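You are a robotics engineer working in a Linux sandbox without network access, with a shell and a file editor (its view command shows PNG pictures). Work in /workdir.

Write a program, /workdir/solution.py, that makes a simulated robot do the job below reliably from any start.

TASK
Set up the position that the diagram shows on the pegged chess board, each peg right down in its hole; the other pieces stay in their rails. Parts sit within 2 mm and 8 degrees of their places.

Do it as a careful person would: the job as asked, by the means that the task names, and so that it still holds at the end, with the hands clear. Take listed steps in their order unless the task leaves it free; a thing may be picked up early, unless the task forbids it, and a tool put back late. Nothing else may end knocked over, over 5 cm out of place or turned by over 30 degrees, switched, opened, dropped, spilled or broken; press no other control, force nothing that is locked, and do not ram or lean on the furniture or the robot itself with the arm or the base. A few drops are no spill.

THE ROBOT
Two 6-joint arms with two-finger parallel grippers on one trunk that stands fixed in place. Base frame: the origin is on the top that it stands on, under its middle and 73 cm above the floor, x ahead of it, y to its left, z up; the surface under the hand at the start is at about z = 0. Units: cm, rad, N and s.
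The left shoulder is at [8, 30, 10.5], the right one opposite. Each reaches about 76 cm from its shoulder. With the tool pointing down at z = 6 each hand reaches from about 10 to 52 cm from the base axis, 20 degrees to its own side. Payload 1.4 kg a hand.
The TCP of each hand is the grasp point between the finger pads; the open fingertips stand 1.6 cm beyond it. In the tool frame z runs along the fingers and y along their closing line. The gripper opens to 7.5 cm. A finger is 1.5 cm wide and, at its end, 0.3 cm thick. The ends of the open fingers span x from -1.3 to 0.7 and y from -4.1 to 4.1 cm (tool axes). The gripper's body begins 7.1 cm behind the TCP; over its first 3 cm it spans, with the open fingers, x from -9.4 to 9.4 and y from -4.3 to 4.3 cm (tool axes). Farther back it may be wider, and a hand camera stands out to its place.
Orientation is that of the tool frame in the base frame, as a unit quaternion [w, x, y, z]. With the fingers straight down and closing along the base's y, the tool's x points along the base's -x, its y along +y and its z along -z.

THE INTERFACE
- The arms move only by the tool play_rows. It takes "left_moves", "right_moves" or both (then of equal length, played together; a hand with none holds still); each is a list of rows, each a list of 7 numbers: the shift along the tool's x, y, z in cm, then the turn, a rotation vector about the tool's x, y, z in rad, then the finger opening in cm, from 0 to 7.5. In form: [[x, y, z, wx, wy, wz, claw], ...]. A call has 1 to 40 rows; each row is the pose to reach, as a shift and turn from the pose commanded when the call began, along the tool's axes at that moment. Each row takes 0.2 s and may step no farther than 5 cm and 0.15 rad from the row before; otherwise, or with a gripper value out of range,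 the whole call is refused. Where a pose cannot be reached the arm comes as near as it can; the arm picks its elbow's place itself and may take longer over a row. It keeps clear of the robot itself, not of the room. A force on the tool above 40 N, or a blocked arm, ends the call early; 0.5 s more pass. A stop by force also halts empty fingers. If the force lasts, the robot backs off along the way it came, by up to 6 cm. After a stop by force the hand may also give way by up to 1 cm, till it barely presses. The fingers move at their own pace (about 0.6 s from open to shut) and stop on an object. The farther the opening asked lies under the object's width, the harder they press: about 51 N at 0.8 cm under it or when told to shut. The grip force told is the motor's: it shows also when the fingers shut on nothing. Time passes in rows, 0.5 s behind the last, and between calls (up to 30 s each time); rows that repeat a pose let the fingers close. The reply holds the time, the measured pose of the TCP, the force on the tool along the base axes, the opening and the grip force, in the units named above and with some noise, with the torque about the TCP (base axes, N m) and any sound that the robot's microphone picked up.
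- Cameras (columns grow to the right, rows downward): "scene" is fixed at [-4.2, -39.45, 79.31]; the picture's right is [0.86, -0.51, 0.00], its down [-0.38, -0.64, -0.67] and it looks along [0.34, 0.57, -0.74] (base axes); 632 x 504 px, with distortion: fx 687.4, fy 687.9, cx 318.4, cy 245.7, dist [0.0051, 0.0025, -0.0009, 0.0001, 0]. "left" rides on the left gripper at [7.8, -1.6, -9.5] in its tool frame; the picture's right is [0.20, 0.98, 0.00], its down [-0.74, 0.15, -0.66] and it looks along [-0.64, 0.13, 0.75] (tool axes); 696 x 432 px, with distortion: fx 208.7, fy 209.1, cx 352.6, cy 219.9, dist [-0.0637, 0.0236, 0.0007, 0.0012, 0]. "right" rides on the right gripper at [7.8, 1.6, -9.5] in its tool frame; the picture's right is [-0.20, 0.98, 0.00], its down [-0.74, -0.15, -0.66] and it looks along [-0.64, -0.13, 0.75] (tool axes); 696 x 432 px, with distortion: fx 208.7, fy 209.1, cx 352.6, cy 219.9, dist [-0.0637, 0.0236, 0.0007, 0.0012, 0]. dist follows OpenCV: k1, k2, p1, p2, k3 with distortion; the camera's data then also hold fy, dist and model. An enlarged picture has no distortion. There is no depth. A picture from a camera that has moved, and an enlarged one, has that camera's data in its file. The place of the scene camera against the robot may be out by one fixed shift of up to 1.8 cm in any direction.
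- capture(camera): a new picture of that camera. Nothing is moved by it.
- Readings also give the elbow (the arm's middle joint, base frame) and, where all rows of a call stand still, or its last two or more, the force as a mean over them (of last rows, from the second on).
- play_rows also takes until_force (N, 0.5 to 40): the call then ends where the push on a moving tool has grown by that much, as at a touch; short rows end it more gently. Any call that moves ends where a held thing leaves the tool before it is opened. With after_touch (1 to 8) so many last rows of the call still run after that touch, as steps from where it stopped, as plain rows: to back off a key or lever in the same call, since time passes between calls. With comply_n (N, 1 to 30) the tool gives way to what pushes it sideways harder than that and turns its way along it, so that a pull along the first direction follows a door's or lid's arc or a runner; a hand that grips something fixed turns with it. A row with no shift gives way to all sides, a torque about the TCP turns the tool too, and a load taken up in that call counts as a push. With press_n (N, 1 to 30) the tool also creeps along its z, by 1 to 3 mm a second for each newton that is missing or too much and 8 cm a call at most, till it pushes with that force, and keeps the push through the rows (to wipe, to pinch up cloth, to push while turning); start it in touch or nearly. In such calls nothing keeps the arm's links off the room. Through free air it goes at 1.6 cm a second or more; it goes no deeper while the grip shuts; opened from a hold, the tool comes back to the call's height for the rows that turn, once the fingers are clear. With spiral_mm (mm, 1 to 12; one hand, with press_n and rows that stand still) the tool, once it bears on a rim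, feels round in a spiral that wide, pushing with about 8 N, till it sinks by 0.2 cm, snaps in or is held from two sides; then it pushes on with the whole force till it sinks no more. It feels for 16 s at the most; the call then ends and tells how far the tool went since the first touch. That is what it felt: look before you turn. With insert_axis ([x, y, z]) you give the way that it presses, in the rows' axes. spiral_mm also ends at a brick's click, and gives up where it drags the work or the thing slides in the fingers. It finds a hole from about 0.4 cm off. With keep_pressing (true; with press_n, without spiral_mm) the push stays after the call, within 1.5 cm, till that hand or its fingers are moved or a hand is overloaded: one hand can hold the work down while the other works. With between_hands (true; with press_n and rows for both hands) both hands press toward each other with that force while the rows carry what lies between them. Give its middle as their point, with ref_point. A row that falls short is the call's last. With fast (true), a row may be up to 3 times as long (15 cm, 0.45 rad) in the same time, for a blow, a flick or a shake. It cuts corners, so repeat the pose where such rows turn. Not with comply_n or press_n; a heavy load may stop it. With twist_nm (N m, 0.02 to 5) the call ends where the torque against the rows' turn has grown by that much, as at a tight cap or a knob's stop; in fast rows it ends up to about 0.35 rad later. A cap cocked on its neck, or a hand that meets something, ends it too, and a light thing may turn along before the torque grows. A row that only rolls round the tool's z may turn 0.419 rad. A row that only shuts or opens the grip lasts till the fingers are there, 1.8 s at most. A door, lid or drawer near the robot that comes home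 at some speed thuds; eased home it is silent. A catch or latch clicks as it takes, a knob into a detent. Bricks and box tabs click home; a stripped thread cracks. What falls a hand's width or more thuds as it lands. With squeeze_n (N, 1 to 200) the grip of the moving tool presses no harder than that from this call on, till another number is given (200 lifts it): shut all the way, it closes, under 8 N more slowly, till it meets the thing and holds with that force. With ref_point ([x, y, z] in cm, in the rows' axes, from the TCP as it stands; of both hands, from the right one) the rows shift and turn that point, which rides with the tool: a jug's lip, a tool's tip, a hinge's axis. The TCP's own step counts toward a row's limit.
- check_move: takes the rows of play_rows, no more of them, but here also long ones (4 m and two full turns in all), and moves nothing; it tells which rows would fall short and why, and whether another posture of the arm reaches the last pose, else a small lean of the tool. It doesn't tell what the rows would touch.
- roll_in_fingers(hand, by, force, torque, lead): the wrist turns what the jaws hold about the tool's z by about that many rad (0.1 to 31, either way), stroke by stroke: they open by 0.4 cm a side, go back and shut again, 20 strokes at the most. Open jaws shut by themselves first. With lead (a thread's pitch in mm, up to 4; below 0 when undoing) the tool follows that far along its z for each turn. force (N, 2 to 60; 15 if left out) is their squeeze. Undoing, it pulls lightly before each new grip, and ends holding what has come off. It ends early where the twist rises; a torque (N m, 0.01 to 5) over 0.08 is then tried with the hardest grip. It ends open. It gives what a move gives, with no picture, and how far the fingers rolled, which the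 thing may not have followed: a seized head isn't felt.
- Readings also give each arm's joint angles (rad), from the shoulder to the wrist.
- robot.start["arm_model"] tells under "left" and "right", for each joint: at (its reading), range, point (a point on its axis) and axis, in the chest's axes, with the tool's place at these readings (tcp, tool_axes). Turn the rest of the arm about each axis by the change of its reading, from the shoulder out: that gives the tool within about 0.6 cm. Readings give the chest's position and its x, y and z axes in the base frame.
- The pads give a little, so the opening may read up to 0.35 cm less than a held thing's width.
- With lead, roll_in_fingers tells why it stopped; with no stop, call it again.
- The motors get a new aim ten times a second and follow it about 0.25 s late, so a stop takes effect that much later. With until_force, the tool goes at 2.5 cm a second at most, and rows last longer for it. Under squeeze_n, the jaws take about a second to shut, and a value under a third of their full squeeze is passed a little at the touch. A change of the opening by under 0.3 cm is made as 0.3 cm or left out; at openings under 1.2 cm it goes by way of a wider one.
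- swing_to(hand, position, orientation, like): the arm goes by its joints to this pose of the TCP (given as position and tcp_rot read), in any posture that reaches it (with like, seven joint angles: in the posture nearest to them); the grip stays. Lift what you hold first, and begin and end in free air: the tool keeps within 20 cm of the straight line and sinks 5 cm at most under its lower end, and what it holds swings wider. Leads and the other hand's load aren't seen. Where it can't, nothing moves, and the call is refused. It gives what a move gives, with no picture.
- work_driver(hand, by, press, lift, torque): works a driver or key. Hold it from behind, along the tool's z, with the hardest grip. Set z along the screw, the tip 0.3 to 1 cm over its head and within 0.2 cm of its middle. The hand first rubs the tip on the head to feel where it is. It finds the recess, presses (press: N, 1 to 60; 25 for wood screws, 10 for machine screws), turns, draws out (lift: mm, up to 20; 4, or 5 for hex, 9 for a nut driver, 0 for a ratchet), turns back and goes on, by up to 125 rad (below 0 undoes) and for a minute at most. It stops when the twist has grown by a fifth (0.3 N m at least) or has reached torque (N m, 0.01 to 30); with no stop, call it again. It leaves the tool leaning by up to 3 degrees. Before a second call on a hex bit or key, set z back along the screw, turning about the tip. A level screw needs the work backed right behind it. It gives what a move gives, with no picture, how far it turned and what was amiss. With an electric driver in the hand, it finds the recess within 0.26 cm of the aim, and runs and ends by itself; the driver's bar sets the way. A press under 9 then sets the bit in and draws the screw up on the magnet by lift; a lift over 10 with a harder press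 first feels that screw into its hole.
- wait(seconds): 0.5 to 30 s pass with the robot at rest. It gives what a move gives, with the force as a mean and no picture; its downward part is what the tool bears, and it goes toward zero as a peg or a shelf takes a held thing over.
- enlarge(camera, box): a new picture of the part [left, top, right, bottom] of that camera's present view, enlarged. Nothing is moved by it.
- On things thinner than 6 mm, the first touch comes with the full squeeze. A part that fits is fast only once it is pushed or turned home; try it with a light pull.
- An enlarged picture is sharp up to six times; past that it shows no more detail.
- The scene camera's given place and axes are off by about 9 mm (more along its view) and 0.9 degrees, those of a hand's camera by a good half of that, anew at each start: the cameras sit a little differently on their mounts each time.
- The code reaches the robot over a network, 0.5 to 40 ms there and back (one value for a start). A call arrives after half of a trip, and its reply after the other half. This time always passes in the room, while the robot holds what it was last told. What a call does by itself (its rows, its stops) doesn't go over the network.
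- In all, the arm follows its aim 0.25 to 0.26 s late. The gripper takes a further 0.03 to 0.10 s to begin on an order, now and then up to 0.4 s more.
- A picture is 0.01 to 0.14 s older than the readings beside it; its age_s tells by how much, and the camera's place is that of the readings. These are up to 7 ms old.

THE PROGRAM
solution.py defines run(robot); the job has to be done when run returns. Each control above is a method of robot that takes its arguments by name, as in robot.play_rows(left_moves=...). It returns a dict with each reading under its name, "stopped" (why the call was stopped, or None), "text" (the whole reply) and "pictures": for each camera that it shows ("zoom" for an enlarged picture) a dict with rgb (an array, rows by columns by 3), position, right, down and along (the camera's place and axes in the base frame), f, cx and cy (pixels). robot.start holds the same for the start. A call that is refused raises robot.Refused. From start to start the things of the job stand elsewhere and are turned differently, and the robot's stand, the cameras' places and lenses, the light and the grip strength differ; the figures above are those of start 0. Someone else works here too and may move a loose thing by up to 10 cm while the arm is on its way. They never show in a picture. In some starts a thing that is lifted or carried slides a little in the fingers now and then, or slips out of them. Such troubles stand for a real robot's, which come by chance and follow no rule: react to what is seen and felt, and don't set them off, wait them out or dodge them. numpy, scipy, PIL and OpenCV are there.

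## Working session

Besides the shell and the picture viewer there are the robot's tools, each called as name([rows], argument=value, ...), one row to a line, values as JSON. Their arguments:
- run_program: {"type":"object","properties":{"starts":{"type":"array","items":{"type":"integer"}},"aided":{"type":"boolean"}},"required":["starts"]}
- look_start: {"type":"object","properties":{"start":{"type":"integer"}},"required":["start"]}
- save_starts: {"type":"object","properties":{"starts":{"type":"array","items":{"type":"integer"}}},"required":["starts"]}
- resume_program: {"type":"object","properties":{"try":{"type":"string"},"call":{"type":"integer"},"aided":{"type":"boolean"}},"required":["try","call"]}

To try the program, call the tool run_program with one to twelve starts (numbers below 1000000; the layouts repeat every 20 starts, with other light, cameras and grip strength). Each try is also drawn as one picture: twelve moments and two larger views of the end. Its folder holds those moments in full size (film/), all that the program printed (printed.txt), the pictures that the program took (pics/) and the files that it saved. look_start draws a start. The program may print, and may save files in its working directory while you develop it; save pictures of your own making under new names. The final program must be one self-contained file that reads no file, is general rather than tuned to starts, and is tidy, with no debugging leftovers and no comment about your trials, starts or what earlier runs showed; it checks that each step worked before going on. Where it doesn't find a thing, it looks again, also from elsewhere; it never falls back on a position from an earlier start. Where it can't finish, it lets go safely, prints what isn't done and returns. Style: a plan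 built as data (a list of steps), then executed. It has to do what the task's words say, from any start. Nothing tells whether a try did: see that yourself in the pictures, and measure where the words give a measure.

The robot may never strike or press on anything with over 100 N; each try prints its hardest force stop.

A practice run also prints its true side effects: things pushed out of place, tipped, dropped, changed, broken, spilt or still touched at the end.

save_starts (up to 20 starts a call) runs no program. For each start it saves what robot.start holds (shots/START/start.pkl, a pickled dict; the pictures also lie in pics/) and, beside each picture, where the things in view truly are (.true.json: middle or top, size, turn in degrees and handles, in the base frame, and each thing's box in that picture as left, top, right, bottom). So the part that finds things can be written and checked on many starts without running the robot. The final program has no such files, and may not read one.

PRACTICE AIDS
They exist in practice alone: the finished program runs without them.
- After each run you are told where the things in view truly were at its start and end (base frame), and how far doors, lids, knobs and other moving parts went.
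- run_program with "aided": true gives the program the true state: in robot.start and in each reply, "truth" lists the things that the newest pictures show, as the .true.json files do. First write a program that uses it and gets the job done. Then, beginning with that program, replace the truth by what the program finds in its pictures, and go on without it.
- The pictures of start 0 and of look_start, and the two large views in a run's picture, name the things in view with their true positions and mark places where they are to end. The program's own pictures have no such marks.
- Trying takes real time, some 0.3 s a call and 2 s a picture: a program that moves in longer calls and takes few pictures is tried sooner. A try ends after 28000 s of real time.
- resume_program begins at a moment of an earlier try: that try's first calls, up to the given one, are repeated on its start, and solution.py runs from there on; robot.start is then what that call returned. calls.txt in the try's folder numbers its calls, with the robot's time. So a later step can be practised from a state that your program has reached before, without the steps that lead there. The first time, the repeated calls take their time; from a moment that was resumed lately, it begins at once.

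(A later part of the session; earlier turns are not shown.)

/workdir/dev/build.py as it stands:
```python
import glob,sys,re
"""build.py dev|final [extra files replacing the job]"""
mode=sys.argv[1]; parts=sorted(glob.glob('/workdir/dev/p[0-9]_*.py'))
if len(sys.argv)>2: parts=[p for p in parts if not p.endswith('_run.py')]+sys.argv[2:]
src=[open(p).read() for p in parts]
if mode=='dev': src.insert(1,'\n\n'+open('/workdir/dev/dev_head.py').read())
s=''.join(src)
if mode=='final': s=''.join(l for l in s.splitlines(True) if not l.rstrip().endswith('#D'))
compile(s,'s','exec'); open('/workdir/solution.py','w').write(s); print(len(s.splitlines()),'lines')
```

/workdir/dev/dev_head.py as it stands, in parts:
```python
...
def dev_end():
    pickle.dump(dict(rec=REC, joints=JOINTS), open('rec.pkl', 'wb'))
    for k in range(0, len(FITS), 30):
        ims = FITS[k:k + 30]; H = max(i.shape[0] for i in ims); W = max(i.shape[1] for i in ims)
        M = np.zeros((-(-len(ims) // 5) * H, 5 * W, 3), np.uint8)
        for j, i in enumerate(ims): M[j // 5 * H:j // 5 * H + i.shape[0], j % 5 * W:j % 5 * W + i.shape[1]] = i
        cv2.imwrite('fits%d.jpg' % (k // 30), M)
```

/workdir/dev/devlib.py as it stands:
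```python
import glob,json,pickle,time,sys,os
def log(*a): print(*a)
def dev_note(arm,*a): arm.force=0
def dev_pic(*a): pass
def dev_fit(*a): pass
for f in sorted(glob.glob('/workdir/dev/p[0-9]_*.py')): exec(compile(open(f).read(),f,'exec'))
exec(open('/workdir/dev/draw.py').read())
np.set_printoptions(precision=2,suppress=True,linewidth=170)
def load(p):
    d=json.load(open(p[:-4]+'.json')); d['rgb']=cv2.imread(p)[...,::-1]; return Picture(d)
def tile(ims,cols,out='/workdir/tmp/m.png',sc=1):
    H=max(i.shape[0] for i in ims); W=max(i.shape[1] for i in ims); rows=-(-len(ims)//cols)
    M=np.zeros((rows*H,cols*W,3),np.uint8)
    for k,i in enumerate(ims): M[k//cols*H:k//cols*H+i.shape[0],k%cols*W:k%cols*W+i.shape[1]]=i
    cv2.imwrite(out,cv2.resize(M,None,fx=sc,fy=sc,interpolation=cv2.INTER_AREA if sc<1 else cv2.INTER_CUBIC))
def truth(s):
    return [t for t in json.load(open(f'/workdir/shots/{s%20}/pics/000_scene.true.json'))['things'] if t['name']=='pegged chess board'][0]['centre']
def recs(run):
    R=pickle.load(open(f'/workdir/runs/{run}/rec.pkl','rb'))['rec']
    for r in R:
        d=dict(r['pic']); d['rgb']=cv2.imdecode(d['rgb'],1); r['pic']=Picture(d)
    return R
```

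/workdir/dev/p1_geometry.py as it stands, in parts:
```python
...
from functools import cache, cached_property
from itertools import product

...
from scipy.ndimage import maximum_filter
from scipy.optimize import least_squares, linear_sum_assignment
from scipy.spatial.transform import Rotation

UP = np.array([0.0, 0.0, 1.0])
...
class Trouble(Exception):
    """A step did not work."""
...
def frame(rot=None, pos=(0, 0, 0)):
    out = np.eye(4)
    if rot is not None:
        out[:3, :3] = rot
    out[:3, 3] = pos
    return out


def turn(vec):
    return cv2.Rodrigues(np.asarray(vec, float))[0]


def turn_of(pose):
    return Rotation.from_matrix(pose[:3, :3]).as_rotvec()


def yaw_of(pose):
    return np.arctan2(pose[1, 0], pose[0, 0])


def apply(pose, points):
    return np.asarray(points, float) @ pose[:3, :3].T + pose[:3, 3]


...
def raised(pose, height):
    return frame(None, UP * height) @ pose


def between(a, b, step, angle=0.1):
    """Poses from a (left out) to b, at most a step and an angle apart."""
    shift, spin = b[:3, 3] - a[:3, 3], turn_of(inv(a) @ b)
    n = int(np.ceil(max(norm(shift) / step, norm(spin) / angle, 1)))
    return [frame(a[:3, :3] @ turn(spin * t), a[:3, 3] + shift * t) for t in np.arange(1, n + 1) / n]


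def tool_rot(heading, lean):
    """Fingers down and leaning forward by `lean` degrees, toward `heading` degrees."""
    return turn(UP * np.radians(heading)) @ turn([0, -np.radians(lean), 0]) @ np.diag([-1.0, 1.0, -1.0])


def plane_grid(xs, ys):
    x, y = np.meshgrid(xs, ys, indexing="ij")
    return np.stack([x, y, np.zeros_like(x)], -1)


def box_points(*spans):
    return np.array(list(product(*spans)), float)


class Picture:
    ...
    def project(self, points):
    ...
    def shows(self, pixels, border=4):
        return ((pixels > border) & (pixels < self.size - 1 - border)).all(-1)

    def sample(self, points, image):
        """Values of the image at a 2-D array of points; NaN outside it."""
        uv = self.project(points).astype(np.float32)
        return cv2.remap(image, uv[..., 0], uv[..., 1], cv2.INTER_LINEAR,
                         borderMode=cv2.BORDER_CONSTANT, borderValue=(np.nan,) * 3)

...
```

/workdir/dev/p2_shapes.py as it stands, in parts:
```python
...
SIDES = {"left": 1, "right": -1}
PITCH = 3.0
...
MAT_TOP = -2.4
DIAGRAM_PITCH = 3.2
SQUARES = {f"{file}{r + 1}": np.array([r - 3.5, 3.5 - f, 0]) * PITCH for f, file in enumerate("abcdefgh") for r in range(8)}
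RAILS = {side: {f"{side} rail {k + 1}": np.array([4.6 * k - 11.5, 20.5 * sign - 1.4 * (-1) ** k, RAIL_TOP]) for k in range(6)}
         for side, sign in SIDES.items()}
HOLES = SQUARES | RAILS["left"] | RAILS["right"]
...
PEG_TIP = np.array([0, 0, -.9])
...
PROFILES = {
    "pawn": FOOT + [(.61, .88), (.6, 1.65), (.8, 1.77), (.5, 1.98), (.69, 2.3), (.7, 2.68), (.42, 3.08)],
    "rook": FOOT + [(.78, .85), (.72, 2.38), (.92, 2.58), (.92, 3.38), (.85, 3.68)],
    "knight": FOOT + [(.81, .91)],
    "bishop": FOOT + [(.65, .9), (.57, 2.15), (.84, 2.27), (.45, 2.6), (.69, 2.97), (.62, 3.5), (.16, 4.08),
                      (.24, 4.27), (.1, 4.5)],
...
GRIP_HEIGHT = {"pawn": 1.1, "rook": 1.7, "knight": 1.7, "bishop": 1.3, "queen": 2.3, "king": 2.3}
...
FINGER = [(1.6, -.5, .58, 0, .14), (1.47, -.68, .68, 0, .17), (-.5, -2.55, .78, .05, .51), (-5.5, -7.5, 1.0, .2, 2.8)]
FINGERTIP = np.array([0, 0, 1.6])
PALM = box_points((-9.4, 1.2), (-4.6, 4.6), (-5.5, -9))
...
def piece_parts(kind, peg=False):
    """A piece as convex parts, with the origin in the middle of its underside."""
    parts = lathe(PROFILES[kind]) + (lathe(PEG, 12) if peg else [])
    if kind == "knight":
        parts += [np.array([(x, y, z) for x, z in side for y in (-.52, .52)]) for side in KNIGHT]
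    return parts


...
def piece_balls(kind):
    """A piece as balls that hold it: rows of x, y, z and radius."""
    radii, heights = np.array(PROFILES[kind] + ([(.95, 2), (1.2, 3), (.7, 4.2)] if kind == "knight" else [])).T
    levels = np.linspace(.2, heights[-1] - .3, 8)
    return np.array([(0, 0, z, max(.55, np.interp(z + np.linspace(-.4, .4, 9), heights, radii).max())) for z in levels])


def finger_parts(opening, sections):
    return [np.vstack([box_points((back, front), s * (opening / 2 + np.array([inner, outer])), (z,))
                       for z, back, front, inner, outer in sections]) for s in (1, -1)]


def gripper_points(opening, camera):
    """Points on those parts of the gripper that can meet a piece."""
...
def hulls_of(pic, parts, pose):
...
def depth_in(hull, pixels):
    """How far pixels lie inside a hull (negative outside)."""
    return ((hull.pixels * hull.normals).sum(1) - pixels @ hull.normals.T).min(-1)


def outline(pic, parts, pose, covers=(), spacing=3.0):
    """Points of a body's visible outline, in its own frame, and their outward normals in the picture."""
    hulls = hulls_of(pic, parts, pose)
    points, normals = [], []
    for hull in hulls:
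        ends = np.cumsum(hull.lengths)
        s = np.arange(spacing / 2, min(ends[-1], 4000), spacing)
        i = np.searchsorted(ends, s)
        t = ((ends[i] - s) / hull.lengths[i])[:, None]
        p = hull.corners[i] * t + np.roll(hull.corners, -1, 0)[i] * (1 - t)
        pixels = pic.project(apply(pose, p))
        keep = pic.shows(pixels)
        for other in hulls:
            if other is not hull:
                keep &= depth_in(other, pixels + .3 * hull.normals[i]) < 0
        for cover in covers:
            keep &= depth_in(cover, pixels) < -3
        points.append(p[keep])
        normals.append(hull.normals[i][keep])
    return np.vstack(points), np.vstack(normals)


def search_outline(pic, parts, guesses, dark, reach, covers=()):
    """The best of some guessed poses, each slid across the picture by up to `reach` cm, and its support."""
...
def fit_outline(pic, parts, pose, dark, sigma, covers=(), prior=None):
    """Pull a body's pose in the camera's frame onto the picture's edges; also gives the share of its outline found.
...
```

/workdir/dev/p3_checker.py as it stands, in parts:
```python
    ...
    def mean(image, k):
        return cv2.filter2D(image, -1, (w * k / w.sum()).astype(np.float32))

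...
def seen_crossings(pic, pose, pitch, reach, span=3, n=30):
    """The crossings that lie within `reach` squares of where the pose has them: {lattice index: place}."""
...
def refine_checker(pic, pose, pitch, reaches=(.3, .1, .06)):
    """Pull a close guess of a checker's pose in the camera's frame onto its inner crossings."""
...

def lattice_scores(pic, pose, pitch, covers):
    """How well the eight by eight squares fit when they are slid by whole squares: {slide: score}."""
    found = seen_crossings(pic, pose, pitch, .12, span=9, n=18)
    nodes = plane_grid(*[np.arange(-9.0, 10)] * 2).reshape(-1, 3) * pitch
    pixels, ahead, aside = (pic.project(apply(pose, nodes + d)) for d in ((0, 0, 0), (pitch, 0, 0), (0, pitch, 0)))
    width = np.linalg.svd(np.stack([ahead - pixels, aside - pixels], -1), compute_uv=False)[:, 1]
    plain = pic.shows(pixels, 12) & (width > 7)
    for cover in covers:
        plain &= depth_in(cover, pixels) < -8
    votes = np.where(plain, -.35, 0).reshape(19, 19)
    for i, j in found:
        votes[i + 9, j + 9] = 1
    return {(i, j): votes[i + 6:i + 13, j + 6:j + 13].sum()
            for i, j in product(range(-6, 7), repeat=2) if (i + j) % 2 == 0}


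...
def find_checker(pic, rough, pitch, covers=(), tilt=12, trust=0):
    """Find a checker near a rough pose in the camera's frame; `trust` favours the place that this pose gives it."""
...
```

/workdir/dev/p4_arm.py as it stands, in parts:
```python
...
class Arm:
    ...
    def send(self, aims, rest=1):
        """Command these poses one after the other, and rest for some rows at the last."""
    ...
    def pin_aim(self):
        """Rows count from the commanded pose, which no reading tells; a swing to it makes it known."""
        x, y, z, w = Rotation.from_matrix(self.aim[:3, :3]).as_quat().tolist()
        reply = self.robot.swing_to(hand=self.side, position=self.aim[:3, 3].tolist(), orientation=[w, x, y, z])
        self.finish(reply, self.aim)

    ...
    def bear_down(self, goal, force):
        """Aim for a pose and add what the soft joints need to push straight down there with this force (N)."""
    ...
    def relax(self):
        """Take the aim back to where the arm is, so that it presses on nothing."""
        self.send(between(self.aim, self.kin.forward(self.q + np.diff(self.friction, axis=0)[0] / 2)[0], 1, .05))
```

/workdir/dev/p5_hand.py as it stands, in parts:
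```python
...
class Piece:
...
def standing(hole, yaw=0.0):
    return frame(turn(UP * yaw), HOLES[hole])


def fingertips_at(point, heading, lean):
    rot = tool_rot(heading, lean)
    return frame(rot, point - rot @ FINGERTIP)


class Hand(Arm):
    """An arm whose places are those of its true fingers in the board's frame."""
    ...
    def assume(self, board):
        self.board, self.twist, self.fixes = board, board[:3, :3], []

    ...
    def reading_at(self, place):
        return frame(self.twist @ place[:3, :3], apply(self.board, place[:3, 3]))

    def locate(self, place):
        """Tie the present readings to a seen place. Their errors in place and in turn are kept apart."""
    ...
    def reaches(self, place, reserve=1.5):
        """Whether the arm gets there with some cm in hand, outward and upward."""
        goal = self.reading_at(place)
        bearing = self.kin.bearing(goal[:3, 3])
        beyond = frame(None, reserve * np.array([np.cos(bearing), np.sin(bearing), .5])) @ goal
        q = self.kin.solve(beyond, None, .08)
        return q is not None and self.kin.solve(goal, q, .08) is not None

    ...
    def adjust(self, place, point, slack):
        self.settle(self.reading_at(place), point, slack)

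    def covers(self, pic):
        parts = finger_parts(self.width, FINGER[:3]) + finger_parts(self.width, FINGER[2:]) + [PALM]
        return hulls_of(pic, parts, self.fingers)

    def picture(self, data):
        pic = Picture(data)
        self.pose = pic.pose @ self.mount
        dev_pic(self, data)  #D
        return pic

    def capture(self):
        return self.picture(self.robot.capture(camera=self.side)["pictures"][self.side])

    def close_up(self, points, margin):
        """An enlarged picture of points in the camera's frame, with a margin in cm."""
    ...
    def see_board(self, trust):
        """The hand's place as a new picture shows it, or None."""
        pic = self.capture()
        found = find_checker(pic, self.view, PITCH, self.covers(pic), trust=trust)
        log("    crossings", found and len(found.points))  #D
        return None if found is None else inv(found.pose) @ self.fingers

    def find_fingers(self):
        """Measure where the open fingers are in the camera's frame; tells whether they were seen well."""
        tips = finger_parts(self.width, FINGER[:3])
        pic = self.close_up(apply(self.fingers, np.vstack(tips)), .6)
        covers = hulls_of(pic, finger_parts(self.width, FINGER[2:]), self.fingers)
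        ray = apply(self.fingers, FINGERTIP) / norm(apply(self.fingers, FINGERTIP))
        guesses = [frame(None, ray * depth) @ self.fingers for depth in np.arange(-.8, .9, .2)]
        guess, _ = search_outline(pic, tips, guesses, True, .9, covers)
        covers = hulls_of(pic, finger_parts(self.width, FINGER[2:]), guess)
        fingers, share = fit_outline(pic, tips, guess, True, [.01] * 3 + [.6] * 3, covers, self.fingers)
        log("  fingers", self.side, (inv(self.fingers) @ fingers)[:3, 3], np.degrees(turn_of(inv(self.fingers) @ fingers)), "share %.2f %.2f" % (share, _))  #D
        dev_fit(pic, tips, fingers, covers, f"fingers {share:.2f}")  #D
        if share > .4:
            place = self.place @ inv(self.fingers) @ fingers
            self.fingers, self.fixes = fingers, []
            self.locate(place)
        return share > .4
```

```bash
cd /workdir/dev; python - <<'E'
s=open('p3_checker.py').read()
old=s[s.index('def lattice_scores'):s.index('    for i, j in found:\n        votes')]
new='''def plain_nodes(pic, pose, pitch, covers, span=3):
    """Which crossings of a lattice are in the picture, large enough to be seen and not hidden."""
    nodes = plane_grid(*[np.arange(-span, span + 1.0)] * 2) * pitch
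    pixels, ahead, aside = (pic.project(apply(pose, nodes + d)) for d in ((0, 0, 0), (pitch, 0, 0), (0, pitch, 0)))
    width = np.linalg.svd(np.stack([ahead - pixels, aside - pixels], -1), compute_uv=False)[..., 1]
    return in_sight(pic, pixels, covers, 10) & (width > 7)


def lattice_scores(pic, pose, pitch, covers):
    """How well the eight by eight squares fit when they are slid by whole squares: {slide: score}."""
    found = seen_crossings(pic, pose, pitch, .12, span=9, n=18)
    votes = np.where(plain_nodes(pic, pose, pitch, covers, span=9), -.35, 0)
'''
s=s.replace(old,new)
s+='''

# ---------------------------------------------------------------- the diagram

# How far each printed figure reaches to the left and right of its square's middle, row by row from the top.
GLYPH_SIZE = 48
GLYPHS = {
    "pawn": [[3, 4, 4, 7, 8, 8, 7, 9, 12, 14, 15, 16, 16]] * 2,
    "rook": [[15, 15, 12, 11, 10, 10, 10, 10, 10, 11, 12, 14, 15]] * 2,
    "knight": [[0, 10, 11, 11, 12, 13, 14, 14, 14, 13, 10, 10, 10], [0, 2, 3, 5, 8, 10, 12, 13, 13, 14, 14, 15, 15]],
    "bishop": [[3, 5, 4, 7, 8, 9, 7, 6, 6, 6, 8, 10, 12]] * 2,
    "queen": [[5, 11, 18, 18, 16, 15, 14, 13, 12, 12, 12, 12, 12]] * 2,
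    "king": [[2, 4, 4, 14, 17, 18, 18, 18, 16, 13, 12, 12, 12]] * 2,
}


def read_glyph(patch):
    """(colour, kind) for the upright picture of a square, () if it is empty and None if it is unclear."""
    inner = patch[3:-6, 3:-3]
    half = inner.shape[1] // 2
    shade = (inner + 10) / (np.median(inner[:, [0, 1, -2, -1]], (0, 1)) + 10)
    marks = abs(shade - 1).mean(-1) > .13
    if marks.mean() < .04:
        return ()
    rows = marks.reshape(-1, 3, 2 * half).sum(1) >= 2
    reach = (half - np.array([rows.argmax(1), rows[:, ::-1].argmax(1)])) * rows.any(1)
    (miss, kind), (next_miss, _) = sorted((abs(reach - glyph).mean(), kind) for kind, glyph in GLYPHS.items())[:2]
    columns = np.arange(-half, half)
    body = np.repeat((columns >= -reach[0, :, None]) & (columns < reach[1, :, None]), 3, 0)
    if miss > 2.5 or miss > .7 * next_miss:
        return None
    log("    glyph", kind, "%.1f %.1f %.2f" % (miss, next_miss, np.percentile(shade.mean(-1)[body], 70)))  #D
    return "white" if np.percentile(shade.mean(-1)[body], 70) > .87 else "black", kind


def read_squares(pic, diagram, covers):
    """What the squares that a picture shows clearly hold: {square: (colour, kind) or ()}."""
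    xs = (.5 - (np.arange(GLYPH_SIZE) + .5) / GLYPH_SIZE) * DIAGRAM_PITCH
    found = {}
    for name, middle in SQUARES.items():
        points = apply(diagram, plane_grid(xs, xs) + middle * DIAGRAM_PITCH / PITCH)
        if in_sight(pic, pic.project(points[::8, ::8]), covers, 8).all():
            found[name] = read_glyph(np.nan_to_num(pic.sample(points, pic.rgb)))
    return {name: content for name, content in found.items() if content is not None}
'''
open('p3_checker.py','w').write(s)

s=open('p2_shapes.py').read()
s=s.replace('''def outline(pic''','''def in_sight(pic, pixels, covers, spare):
    clear = pic.shows(pixels, spare)
    for cover in covers:
        clear &= depth_in(cover, pixels) < -spare
    return clear


def outline(pic''')
s=s.replace('''        keep = pic.shows(pixels)
''','''        keep = in_sight(pic, pixels, covers, 3)
''').replace('''        for cover in covers:
            keep &= depth_in(cover, pixels) < -3
''','')
open('p2_shapes.py','w').write(s)

s=open('p5_hand.py').read()
s=s.replace('''    def covers(self, pic):
        parts = finger_parts(self.width, FINGER[:3]) + finger_parts(self.width, FINGER[2:]) + [PALM]
        return hulls_of(pic, parts, self.fingers)
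''','''    def covers(self, pic, opening=None):
        """What the gripper hides in a picture."""
        opening = opening or self.width
        return hulls_of(pic, finger_parts(opening, FINGER[:3]) + finger_parts(opening, FINGER[2:]) + [PALM], self.fingers)

    def body(self, opening, kind=None, held=None):
        """Points on the gripper and on what it holds, in the tool's frame."""
        points = gripper_points(opening, inv(self.fingers)[:3, 3])
        return points if kind is None else np.vstack([points, apply(held, np.vstack(piece_parts(kind, True))[::5])])

    def vantages(self, points, headings, distances, elevation, leans):
        """The places in reach from which the camera has all these points in plain sight."""
        for heading, distance, lean in product(headings, distances, leans):
            rot = tool_rot(heading, lean)
            eye = points.mean(0) - distance * tool_rot(heading, 90 - elevation)[:, 2]
            place = frame(rot, eye - rot @ inv(self.fingers)[:3, 3])
            pixels = self.lens.project(apply(self.fingers @ inv(place), points))
            if in_sight(self.lens, pixels, self.covers(self.lens), 14).all() and self.reaches(place):
                yield place
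''')
s=s.replace("np.vstack(tips)), .6)","np.vstack(tips)), 1.0)")
open('p5_hand.py','w').write(s)
E
cat > p6_plan.py <<'E'


# ---------------------------------------------------------------- planning

Step = namedtuple("Step", "action side details", defaults=((),))
Move = namedtuple("Move", "cost side piece held pick_yaw hole yaw")

OPENING = 3.4
LEANS = (22, 28, 35)


def grip_of(kind, lean, yaw=0.0):
    """A piece's pose in the tool's frame; yaw is how far it faces away from the hand's heading."""
    return inv(fingertips_at(UP * GRIP_HEIGHT[kind], 0, lean)) @ frame(turn(UP * yaw))


def apart(yaw, other):
    return abs((yaw - other + np.pi) % (2 * np.pi) - np.pi)


class Obstacles:
    """The pieces and the card, to keep clear of."""

    def __init__(self, poses, card):
        balls = [np.column_stack([apply(pose, piece_balls(piece.kind)[:, :3]), piece_balls(piece.kind)[:, 3]])
                 for piece, pose in poses.items() if pose is not None]
        self.balls, self.card = np.vstack(balls + [[(0, 0, -99, 0)]]), card

    def gap(self, points):
        gap = (cdist(points, self.balls[:, :3]) - self.balls[:, 3]).min()
        return gap if self.card is None else min(gap, apply(inv(self.card), points)[:, 2].min())


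def stance_cost(hand, pose, held, obstacles):
    """How awkward it is to hold a piece at this pose, for reach, room and sight; infinite if it can't be done."""
    place, body = pose @ inv(held), hand.body(OPENING)
    gap = min(obstacles.gap(apply(raised(place, height), body)) for height in (0, 1, 2, 3))
    if gap < .25 or not hand.reaches(raised(place, 3.5)) or not hand.reaches(place, 0):
        return np.inf
    view = hand.fingers @ inv(place)
    sight = obstacles.gap(np.linspace(inv(view)[:3, 3], pose[:3, 3], 15))
    crossings_seen = plain_nodes(hand.lens, view, PITCH, hand.covers(hand.lens, OPENING)).sum()
    stretched = not hand.reaches(raised(place, 7))
    return 4 * np.exp(-gap / .5) + 2 * np.exp(-max(sight, 0) / .7) + 4 * np.exp(-crossings_seen / 9) + .7 * stretched


def best_move(hand, piece, pose, hole, obstacles):
    """The least awkward way for this hand to bring a piece from a pose to a hole, or None.

    A piece keeps its turn about the upright if it can; a knight is taken by its flat sides."""
    knight, yaws = piece.kind == "knight", np.radians(np.arange(-120, 121, 15))
    if hand.piece is piece:
        grips = [(hand.held, {yaw_of(pose): 0})]
    else:
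        grips = [grip_of(piece.kind, lean, back) for lean in LEANS for back in ((0, np.pi) if knight else (0,))]
        pick_yaws = [yaw_of(pose)] if knight else yaws
        grips = [(held, {yaw: stance_cost(hand, frame(turn(UP * yaw), pose[:3, 3]), held, obstacles) for yaw in pick_yaws})
                 for held in grips]
    moves = []
    for held, picks in grips:
        picks = {yaw: cost for yaw, cost in picks.items() if cost < np.inf}
        for yaw in (yaw_of(pose) + np.radians(np.arange(-180, 180, 15)) if knight else yaws) if picks else ():
            cost = stance_cost(hand, standing(hole, yaw), held, obstacles)
            moves += [Move(cost + pick_cost + apart(yaw, pick_yaw) * (12 if knight else 1), hand.side, piece, held,
                           pick_yaw, hole, yaw) for pick_yaw, pick_cost in picks.items() if cost < np.inf]
    return min(moves, key=lambda move: move.cost, default=None)


def route(hand, goal, body, obstacles, floor):
    """The two corners of a way to a place: straight up, across as low as is safe, and straight down."""
    start = hand.place
    for top in np.arange(min(start[2, 3], goal[2, 3]), max(start[2, 3], goal[2, 3]) + 14, .5):
        corners = [raised(end, max(top - end[2, 3], 0)) for end in (start, goal)]
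        across = corners[:1] + between(*corners, 1.5)
        if not all(hand.reaches(corner, 0) for corner in corners[1:]):
            break
        if all(apply(place, body)[:, 2].min() > floor and obstacles.gap(apply(place, body)) > 1.7 for place in across):
            return corners
    return None
E
cat > p7_job.py <<'E'


# ---------------------------------------------------------------- the job

# Places of the left hand (base frame) with heading and lean; the right hand's are their mirror images.
REST = ((33, 40, 20), 20, 25)
LOOKOUTS = [((30, 17, 19), -40, 20), ((30, 27, 19), -20, 20), ((28, 6, 19), -55, 22), ((23, 20, 19), -30, 20),
            ((38, 12, 19), -35, 28)]
CARD = frame(turn([0, -np.radians(60), 0]), (25, 0, 11))  # about where the diagram leans behind the board

PREPARATION = [Step("rise", "left"), Step("rise", "right"), Step("rest", "right"),
               Step("survey", "left"), Step("check_fingers", "left"), Step("read_diagram", "left"),
               Step("name_pieces", "left"), Step("rest", "left"),
               Step("survey", "right"), Step("check_fingers", "right"), Step("name_pieces", "right")]


class Job:
    def __init__(self, robot):
        self.hands = {side: Hand(robot, side) for side in SIDES}
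        self.pieces, self.wanted, self.card = [], {}, None

    # ---- plans

    def other(self, hand):
        return self.hands["right" if hand.side == "left" else "left"]

    def obstacles(self, without=None):
        return Obstacles({piece: piece.pose for piece in self.pieces if piece is not without}, self.card)

    def duties(self):
        """Pairs of a square and the piece that has yet to go there; None where there is no such piece."""
        free = [piece for piece in self.pieces if self.wanted.get(piece.hole) != (piece.colour, piece.kind)]
        free.sort(key=lambda piece: piece.hole is not None)
        for square, name in self.wanted.items():
            if not any(piece.hole == square and (piece.colour, piece.kind) == name for piece in self.pieces):
                piece = next((piece for piece in free if (piece.colour, piece.kind) == name), None)
                free = [other for other in free if other is not piece]
                yield square, piece

    def moves_for(self, piece, square, poses):
        """One move, or two by way of a free square where no hand reaches both ends."""
        obstacles, pose = Obstacles({p: poses[p] for p in poses if p is not piece}, self.card), poses[piece]
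        holder = [hand for hand in self.hands.values() if hand.piece is piece]
        hands = holder or sorted(self.hands.values(), key=lambda hand: -hand.sign * pose[1, 3])
        for hand in hands:
            if move := best_move(hand, piece, pose, square, obstacles):
                return [move]
        free = [name for name in SQUARES if name not in self.wanted and obstacles.gap(SQUARES[name][None]) > 2.5]
        middle = (pose[:3, 3] + SQUARES[square]) / 2 - (4, 0, 0)
        for relay in sorted(free, key=lambda name: norm(SQUARES[name] - middle))[:16:3]:
            first = best_move(hands[0], piece, pose, relay, obstacles)
            second = first and best_move(self.other(hands[0]), piece, standing(relay, first.yaw), square, obstacles)
            if second:
                return [first, second]
        return []

    def plan(self, active):
        """The steps that are left. Each hand fills its far squares first, so that its view stays free."""
        def order(duty):
            square, piece = duty
            side = "left" if piece.pose[1, 3] > 0 else "right"
            return piece.hole is not None, side != active, SIDES[side] * SQUARES[square][1] - .4 * SQUARES[square][0]

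        steps, poses = [], {piece: piece.pose for piece in self.pieces}
        for square, piece in sorted((d for d in self.duties() if d[1] and d[1].pose is not None), key=order):
            for move in self.moves_for(piece, square, poses):
                log("plan", piece, move.side, move.hole, "cost %.1f lean %.0f" % (move.cost, np.degrees(np.arccos(-move.held[2, 2]))), np.degrees([move.pick_yaw, move.yaw]))  #D
                if move.side != active:
                    steps += [Step("rest", active), Step("survey", move.side)]
                actions = ["pick", "carry", "insert", "release"][self.hands[move.side].piece is piece:]
                steps += [Step(action, move.side, (move,)) for action in actions]
                active, poses[piece] = move.side, standing(move.hole, move.yaw)
        return steps

    # ---- getting about

    def look(self, hand, needed=True):
        place = hand.see_board(trust=4)
        if place is None and needed:
            raise Trouble(f"the {hand.side} camera lost the board")
        if place is not None and hand.locate(place):
            raise Trouble("the board is not where it was")

    def go_over(self, hand, goal, without=None):
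        """Travel to a safe height over a place."""
        piece = hand.piece
        body = hand.body(hand.width, piece and piece.kind, hand.held)
        for floor in (3.5, 2) if piece else (7.5, 4):
            if corners := route(hand, goal, body, self.obstacles(piece), floor):
                start = hand.place
                hand.move(*[raised(start, h) for h in (.5, 1, 1.6) if h < corners[0][2, 3] - start[2, 3]], *corners)
                return corners[1]
        raise Trouble(f"the {hand.side} hand finds no free way")

    def go_to_post(self, hand, post):
        (x, y, z), heading, lean = post
        goal = frame(tool_rot(heading * hand.sign, lean), (x, y * hand.sign, z))
        self.go_over(hand, frame(hand.twist.T @ goal[:3, :3], apply(inv(hand.board), goal[:3, 3])))

    def rise(self, hand):
        hand.send(between(hand.pose, frame(tool_rot(0, 20), hand.pose[:3, 3] + (-2, 0, 6)), 2.5))
        hand.pin_aim()

    def rest(self, hand):
        self.go_to_post(hand, REST)

    # ---- finding out

    def survey(self, hand):
        for post in LOOKOUTS:
            self.go_to_post(hand, post)
            if (place := hand.see_board(trust=0)) is not None:
                hand.locate(place)
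                if not self.other(hand).fixes or norm(hand.board[:3, 3] - self.other(hand).board[:3, 3]) > 5:
                    self.other(hand).assume(hand.board)
                return
        raise Trouble("the board is nowhere to be seen")

    def check_fingers(self, hand):
        for heading, lean in ((35, 25), (15, 30), (55, 22), (30, 15)):
            place = fingertips_at(np.array([0, 3 * hand.sign, 11]), -heading * hand.sign, lean)
            if hand.reaches(place):
                self.go_over(hand, place)
                if hand.find_fingers():
                    return self.look(hand)
        raise Trouble(f"the {hand.side} fingers can't be made out")

    def read_diagram(self, hand):
        corners, squares = box_points((-4, 4), (-4, 4), (0,)) * DIAGRAM_PITCH, {}
        for heading, distance in product((-10, -25, 5), (44, 52)):
            card = CARD if self.card is None else self.card
            for place in islice(hand.vantages(apply(card, corners), [heading], [distance], 22, (48, 42, 54)), 1):
                self.go_over(hand, place)
                pic = hand.capture()
                if found := find_checker(pic, hand.view @ card, DIAGRAM_PITCH, hand.covers(pic), tilt=35):
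                    self.card = inv(hand.view) @ found.pose
                    for half in (-2, 2):
                        part = corners * (.5, 1, 1) + (half * DIAGRAM_PITCH, 0, 0)
                        pic = hand.close_up(apply(hand.view @ self.card, part), 1.2)
                        if found := refine_checker(pic, hand.view @ self.card, DIAGRAM_PITCH):
                            squares |= read_squares(pic, found.pose, hand.covers(pic))
            if len(squares) == len(SQUARES):
                self.wanted = {square: name for square, name in squares.items() if name}
                print("The diagram shows:", ", ".join(f"{c} {k} {square}" for square, (c, k) in self.wanted.items()))
                return
        raise Trouble("the diagram can't be read")

    def name_pieces(self, hand):
        """Tell the pieces in this hand's rail by their outlines, from further sides while any is in doubt."""
        seats = RAILS[hand.side]
        points = np.array([[seat, seat + 6 * UP] for seat in seats.values()])
        guesses = [(kind, 0) for kind in PROFILES] + [("knight", k * np.pi / 2) for k in (1, 2, 3)]
        scores, shades = {hole: [] for hole in seats}, {hole: [] for hole in seats}
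        for headings, elevation in (((80, 65, 50), 40), ((65, 50, 80), 30), ((50, 65, 80), 52)):
            headings = -hand.sign * np.array(headings)
            for place in islice(hand.vantages(points.reshape(-1, 3), headings, (19, 23), elevation, (33, 26, 40, 20)), 1):
                self.go_over(hand, place)
                self.look(hand)
                for part in (np.s_[:3], np.s_[3:]):
                    pic = hand.close_up(apply(hand.view, points[part].reshape(-1, 3)), 1.5)
                    for hole in list(seats)[part]:
                        shades[hole].append(shade_at(pic, hand.view, HOLES[hole]))
                        dark = shades[hole][-1] < DARK
                        scores[hole].append([likeness(pic, kind, hand.view @ standing(hole, yaw), dark) for kind, yaw in guesses])
            ranks = np.sort([np.mean(score, 0) for score in scores.values() if score] or [[0, 0]])
            log("  rail", np.array([np.mean(score, 0) for score in scores.values() if score]), np.array(list(shades.values())).T)  #D
            if (ranks[:, -1] - ranks[:, -2] > .1).all():
                break
        if not all(scores.values()):
            raise Trouble(f"the {hand.side} rail can't be seen")
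        for hole, score in scores.items():
            kind, yaw = guesses[np.mean(score, 0).argmax()]
            if np.mean(score, 0).max() > .45:
                self.pieces.append(Piece("black" if np.mean(shades[hole]) < DARK else "white", kind, standing(hole, yaw), hole))
        log("  pieces", [str(p) for p in self.pieces])  #D

    def measure(self, hand, piece, guesses, reach, sigma, peg=False):
        """A piece's pose as a close-up shows it, or None. The first guess is the likeliest."""
        parts, dark = piece_parts(piece.kind, peg), piece.colour == "black"
        pic = hand.close_up(apply(hand.view @ guesses[0], np.vstack(parts)), reach + .3)
        covers = hand.covers(pic)
        for other in self.pieces:
            if other is not piece and other.pose is not None:
                middle = apply(hand.view @ other.pose, 2 * UP)
                if 3 < middle[2] and norm(middle) < norm(apply(hand.view @ guesses[0], 2 * UP)):
                    covers += hulls_of(pic, [np.vstack(piece_parts(other.kind))], hand.view @ other.pose)
        guess, support = search_outline(pic, parts, [hand.view @ pose for pose in guesses], dark, reach, covers)
        pose, share = fit_outline(pic, parts, guess, dark, sigma, covers)
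        change = inv(guesses[0]) @ inv(hand.view) @ pose  #D
        log("    measure", piece, "support %.2f share %.2f" % (support, share), "at", (inv(hand.view) @ pose)[:3, 3], "change", change[:3, 3], np.degrees(turn_of(change)))  #D
        dev_fit(pic, parts, pose, covers, f"{piece.kind} {support:.2f} {share:.2f}")  #D
        return inv(hand.view) @ pose if support + share > 1.1 else None

    def measure_held(self, hand, wide=False, peg=True):
        """Measure how the piece lies in the fingers: it may have slid or pivoted."""
        if hand.width < .5:
            raise Trouble(f"{hand.piece} is out of the fingers")
        grip = frame(None, UP * (GRIP_HEIGHT[hand.piece.kind] + .9))
        ray = apply(inv(hand.fingers @ hand.held), (0, 0, 0))
        for pivots, depths, reach in [([0], [0], .4), (range(-40, 41, 8), (-.6, 0, .6), 1.5)][wide:]:
            helds = [hand.held] + [hand.held @ frame(None, depth * ray / norm(ray)) @ grip @ frame(turn([0, np.radians(pivot), 0])) @ inv(grip)
                                   for pivot in pivots for depth in depths if pivot or depth]
            pose = self.measure(hand, hand.piece, [hand.place @ held for held in helds], reach, [.03, .08, .02, .2, .2, .2], peg)
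            if pose is not None:
                hand.held = inv(hand.place) @ pose
                return pose
        raise Trouble(f"{hand.piece} can't be made out in the fingers")

    # ---- moving a piece

    def pick(self, hand, move):
        piece, seat = move.piece, standing(move.piece.hole, move.pick_yaw)
        place = seat @ inv(move.held)
        if hand.opening != OPENING:
            hand.grip(OPENING)
        self.go_over(hand, place)
        self.look(hand)
        if self.measure(hand, piece, [seat], .5, [.01] * 3 + [.2] * 3) is None:
            raise Trouble(f"{piece} is not in its hole")
        entry = raised(place, piece_balls(piece.kind)[-1, 2] + .9 - GRIP_HEIGHT[piece.kind])
        hand.move(entry)
        hand.adjust(entry, FINGERTIP, .2)
        hand.move(place, step=1)
        for _ in range(3):
            hand.adjust(place, FINGERTIP, .1)
            self.look(hand, needed=False)
            miss = norm(apply(hand.place, FINGERTIP) - apply(place, FINGERTIP))
            if miss < .2:
                break
        if miss > .5:
            raise Trouble(f"the fingers don't get down to {piece}")
        hand.grip(0)
        if not .6 < hand.width < 2.3:
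            raise Trouble(f"the fingers missed {piece}")
        hand.piece, hand.held, piece.hole = piece, inv(hand.place) @ seat, None
        self.look(hand, needed=False)  #D
        hand.held = inv(hand.place) @ seat  #D
        self.measure_held(hand, peg=False)  #D

    def carry(self, hand, move):
        self.go_over(hand, raised(standing(move.hole, move.yaw), 2) @ inv(hand.held))
        self.look(hand)
        self.measure_held(hand, wide=True)

    def align(self, hand, seat):
        """Bring the peg's tip just over the hole."""
        hand.move(raised(seat, 1.9) @ inv(hand.held), step=1.5)
        hover = raised(seat, 1.15)
        for slack in (0, .12, .12, .16, .2, .2):
            self.look(hand)
            miss = apply(self.measure_held(hand), PEG_TIP) - apply(hover, PEG_TIP)
            log("    peg miss", miss)  #D
            if norm(miss[:2]) < slack and abs(miss[2]) < .2:
                return
            hand.adjust(hover @ inv(hand.held), apply(hand.held, PEG_TIP), .06)

    def press_in(self, hand, seat, least=4):
        """Lower the peg and press it home with a growing force; tells whether it went in."""
        goal = seat @ inv(hand.held)
        hand.move(goal, step=.25)
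        log("    lowered", (hand.place @ hand.held)[:3, 3] - seat[:3, 3], hand.force)  #D
        for force in (2, 4, 7, 11, 16):
            hand.bear_down(hand.reading_at(goal), force)
            height = (inv(seat) @ hand.place @ hand.held)[2, 3]
            log("    pressed", force, (hand.place @ hand.held)[:3, 3] - seat[:3, 3], np.degrees(turn_of(inv(goal) @ hand.place)), hand.force)  #D
            if force >= least and not .1 < height < .6:
                break
        hand.relax()
        self.look(hand)
        pose = inv(seat) @ self.measure_held(hand, peg=False)
        return pose[2, 3] < .35 and norm(pose[:2, 3]) < .35 and pose[2, 2] > .99

    def insert(self, hand, move):
        seat = standing(move.hole, move.yaw)
        for _ in range(4):
            self.align(hand, seat)
            if self.press_in(hand, seat):
                return
            hand.move(raised(hand.place, 1.3), step=.5)
        raise Trouble(f"the peg of {move.piece} doesn't go into {move.hole}")

    def release(self, hand, move):
        piece, seat = move.piece, standing(move.hole, move.yaw)
        for force in (7, 11, None):
            hand.grip(OPENING)
            hand.piece, piece.hole, piece.pose = None, move.hole, seat
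            self.look(hand)
            pose = self.measure(hand, piece, [seat], .6, [.03, .03, .05, .04, .04, .3])
            height = np.inf if pose is None else self.height_of(hand, pose, seat)
            log("  released", piece, "height %.2f" % height)  #D
            if height < .1:
                return
            if pose is None or not force:
                raise Trouble(f"{piece} is not right down in {move.hole}")
            hand.grip(0)
            hand.piece, hand.held = piece, inv(hand.place) @ raised(seat, height)
            self.press_in(hand, seat, force)

    @staticmethod
    def height_of(hand, pose, seat):
        """How high a piece stands in its hole: where the camera's ray to its foot passes the hole's axis."""
        eye = inv(hand.view)[:3, 3]
        ray = pose[:3, 3] - eye
        return eye[2] + ray[2] * ((seat[:2, 3] - eye[:2]) @ ray[:2]) / (ray[:2] @ ray[:2]) - seat[2, 3]
E
cat > p8_run.py <<'E'

    # ---- running

    def execute(self, steps):
        for step in steps:
            log("STEP", step.action, step.side, *[f"{m.piece} {m.hole}" for m in step.details])  #D
            self.active = step.side
            getattr(self, step.action)(self.hands[step.side], *step.details)

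    def recover(self, hand):
        if hand.piece and hand.width < .5:
            hand.piece.pose, hand.piece = None, None
        hand.relax()
        if not hand.piece:
            hand.grip(max(OPENING, hand.width))
        for height in (9, 7, 5):
            place = raised(hand.place, max(height - apply(hand.place, FINGERTIP)[2], 0))
            if hand.reaches(place, 0):
                hand.move(place, step=1)
                break
        hand.pin_aim()
        self.survey(hand)


def run(robot):
    job = Job(robot)
    try:
        job.execute(PREPARATION)
        for _ in range(6):
            try:
                job.execute(job.plan(job.active))
                break
            except Trouble as trouble:
                print("Trouble:", trouble)
                log("TROUBLE", trouble)  #D
                job.recover(job.hands[job.active])
        job.execute([Step("rest", job.active)])
    except Exception:  #D
        traceback.print_exc()  #D
    for square, piece in job.duties():
        print("Not done:", *job.wanted[square], "on", square)
    dev_end()  #D
E
python - <<'E'
s=open('/workdir/dev/p1_geometry.py').read()
s=s.replace("from itertools import product","from itertools import islice, product").replace("from scipy.optimize import least_squares, linear_sum_assignment\n","from scipy.optimize import least_squares\nfrom scipy.spatial.distance import cdist\n")
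open('/workdir/dev/p1_geometry.py','w').write(s)
s=open('/workdir/dev/p2_shapes.py').read()
s+='''

def likeness(pic, kind, pose, dark):
    """How much the thing at about this pose looks like a piece of this kind, from 0 to 1."""
    guess, support = search_outline(pic, piece_parts(kind), [pose], dark, .35)
    return (support + fit_outline(pic, piece_parts(kind), guess, dark, [.01] * 3 + [.25] * 3)[1]) / 2


def shade_at(pic, view, seat):
    """How bright the piece on a seat is, against the brighter things in the picture."""
    stem = apply(view, seat + np.linspace(.5, 2.5, 9)[:, None] * UP)
    return np.nanmedian(pic.sample(stem[None], pic.grey)) / np.percentile(pic.grey, 90)
'''
s=s.replace("DIAGRAM_PITCH = 3.2\n","DIAGRAM_PITCH = 3.2\nDARK = .42\n")
open('/workdir/dev/p2_shapes.py','w').write(s)
s=open('/workdir/dev/devlib.py').read()
s=s.replace("for f in sorted(glob.glob('/workdir/dev/p[0-9]_*.py')): exec(compile(open(f).read(),f,'exec'))","exec(compile(''.join(open(f).read() for f in sorted(glob.glob('/workdir/dev/p[0-9]_*.py'))),'all','exec'))")
open('/workdir/dev/devlib.py','w').write(s)
E
python build.py dev
```

```text
1269 lines
```

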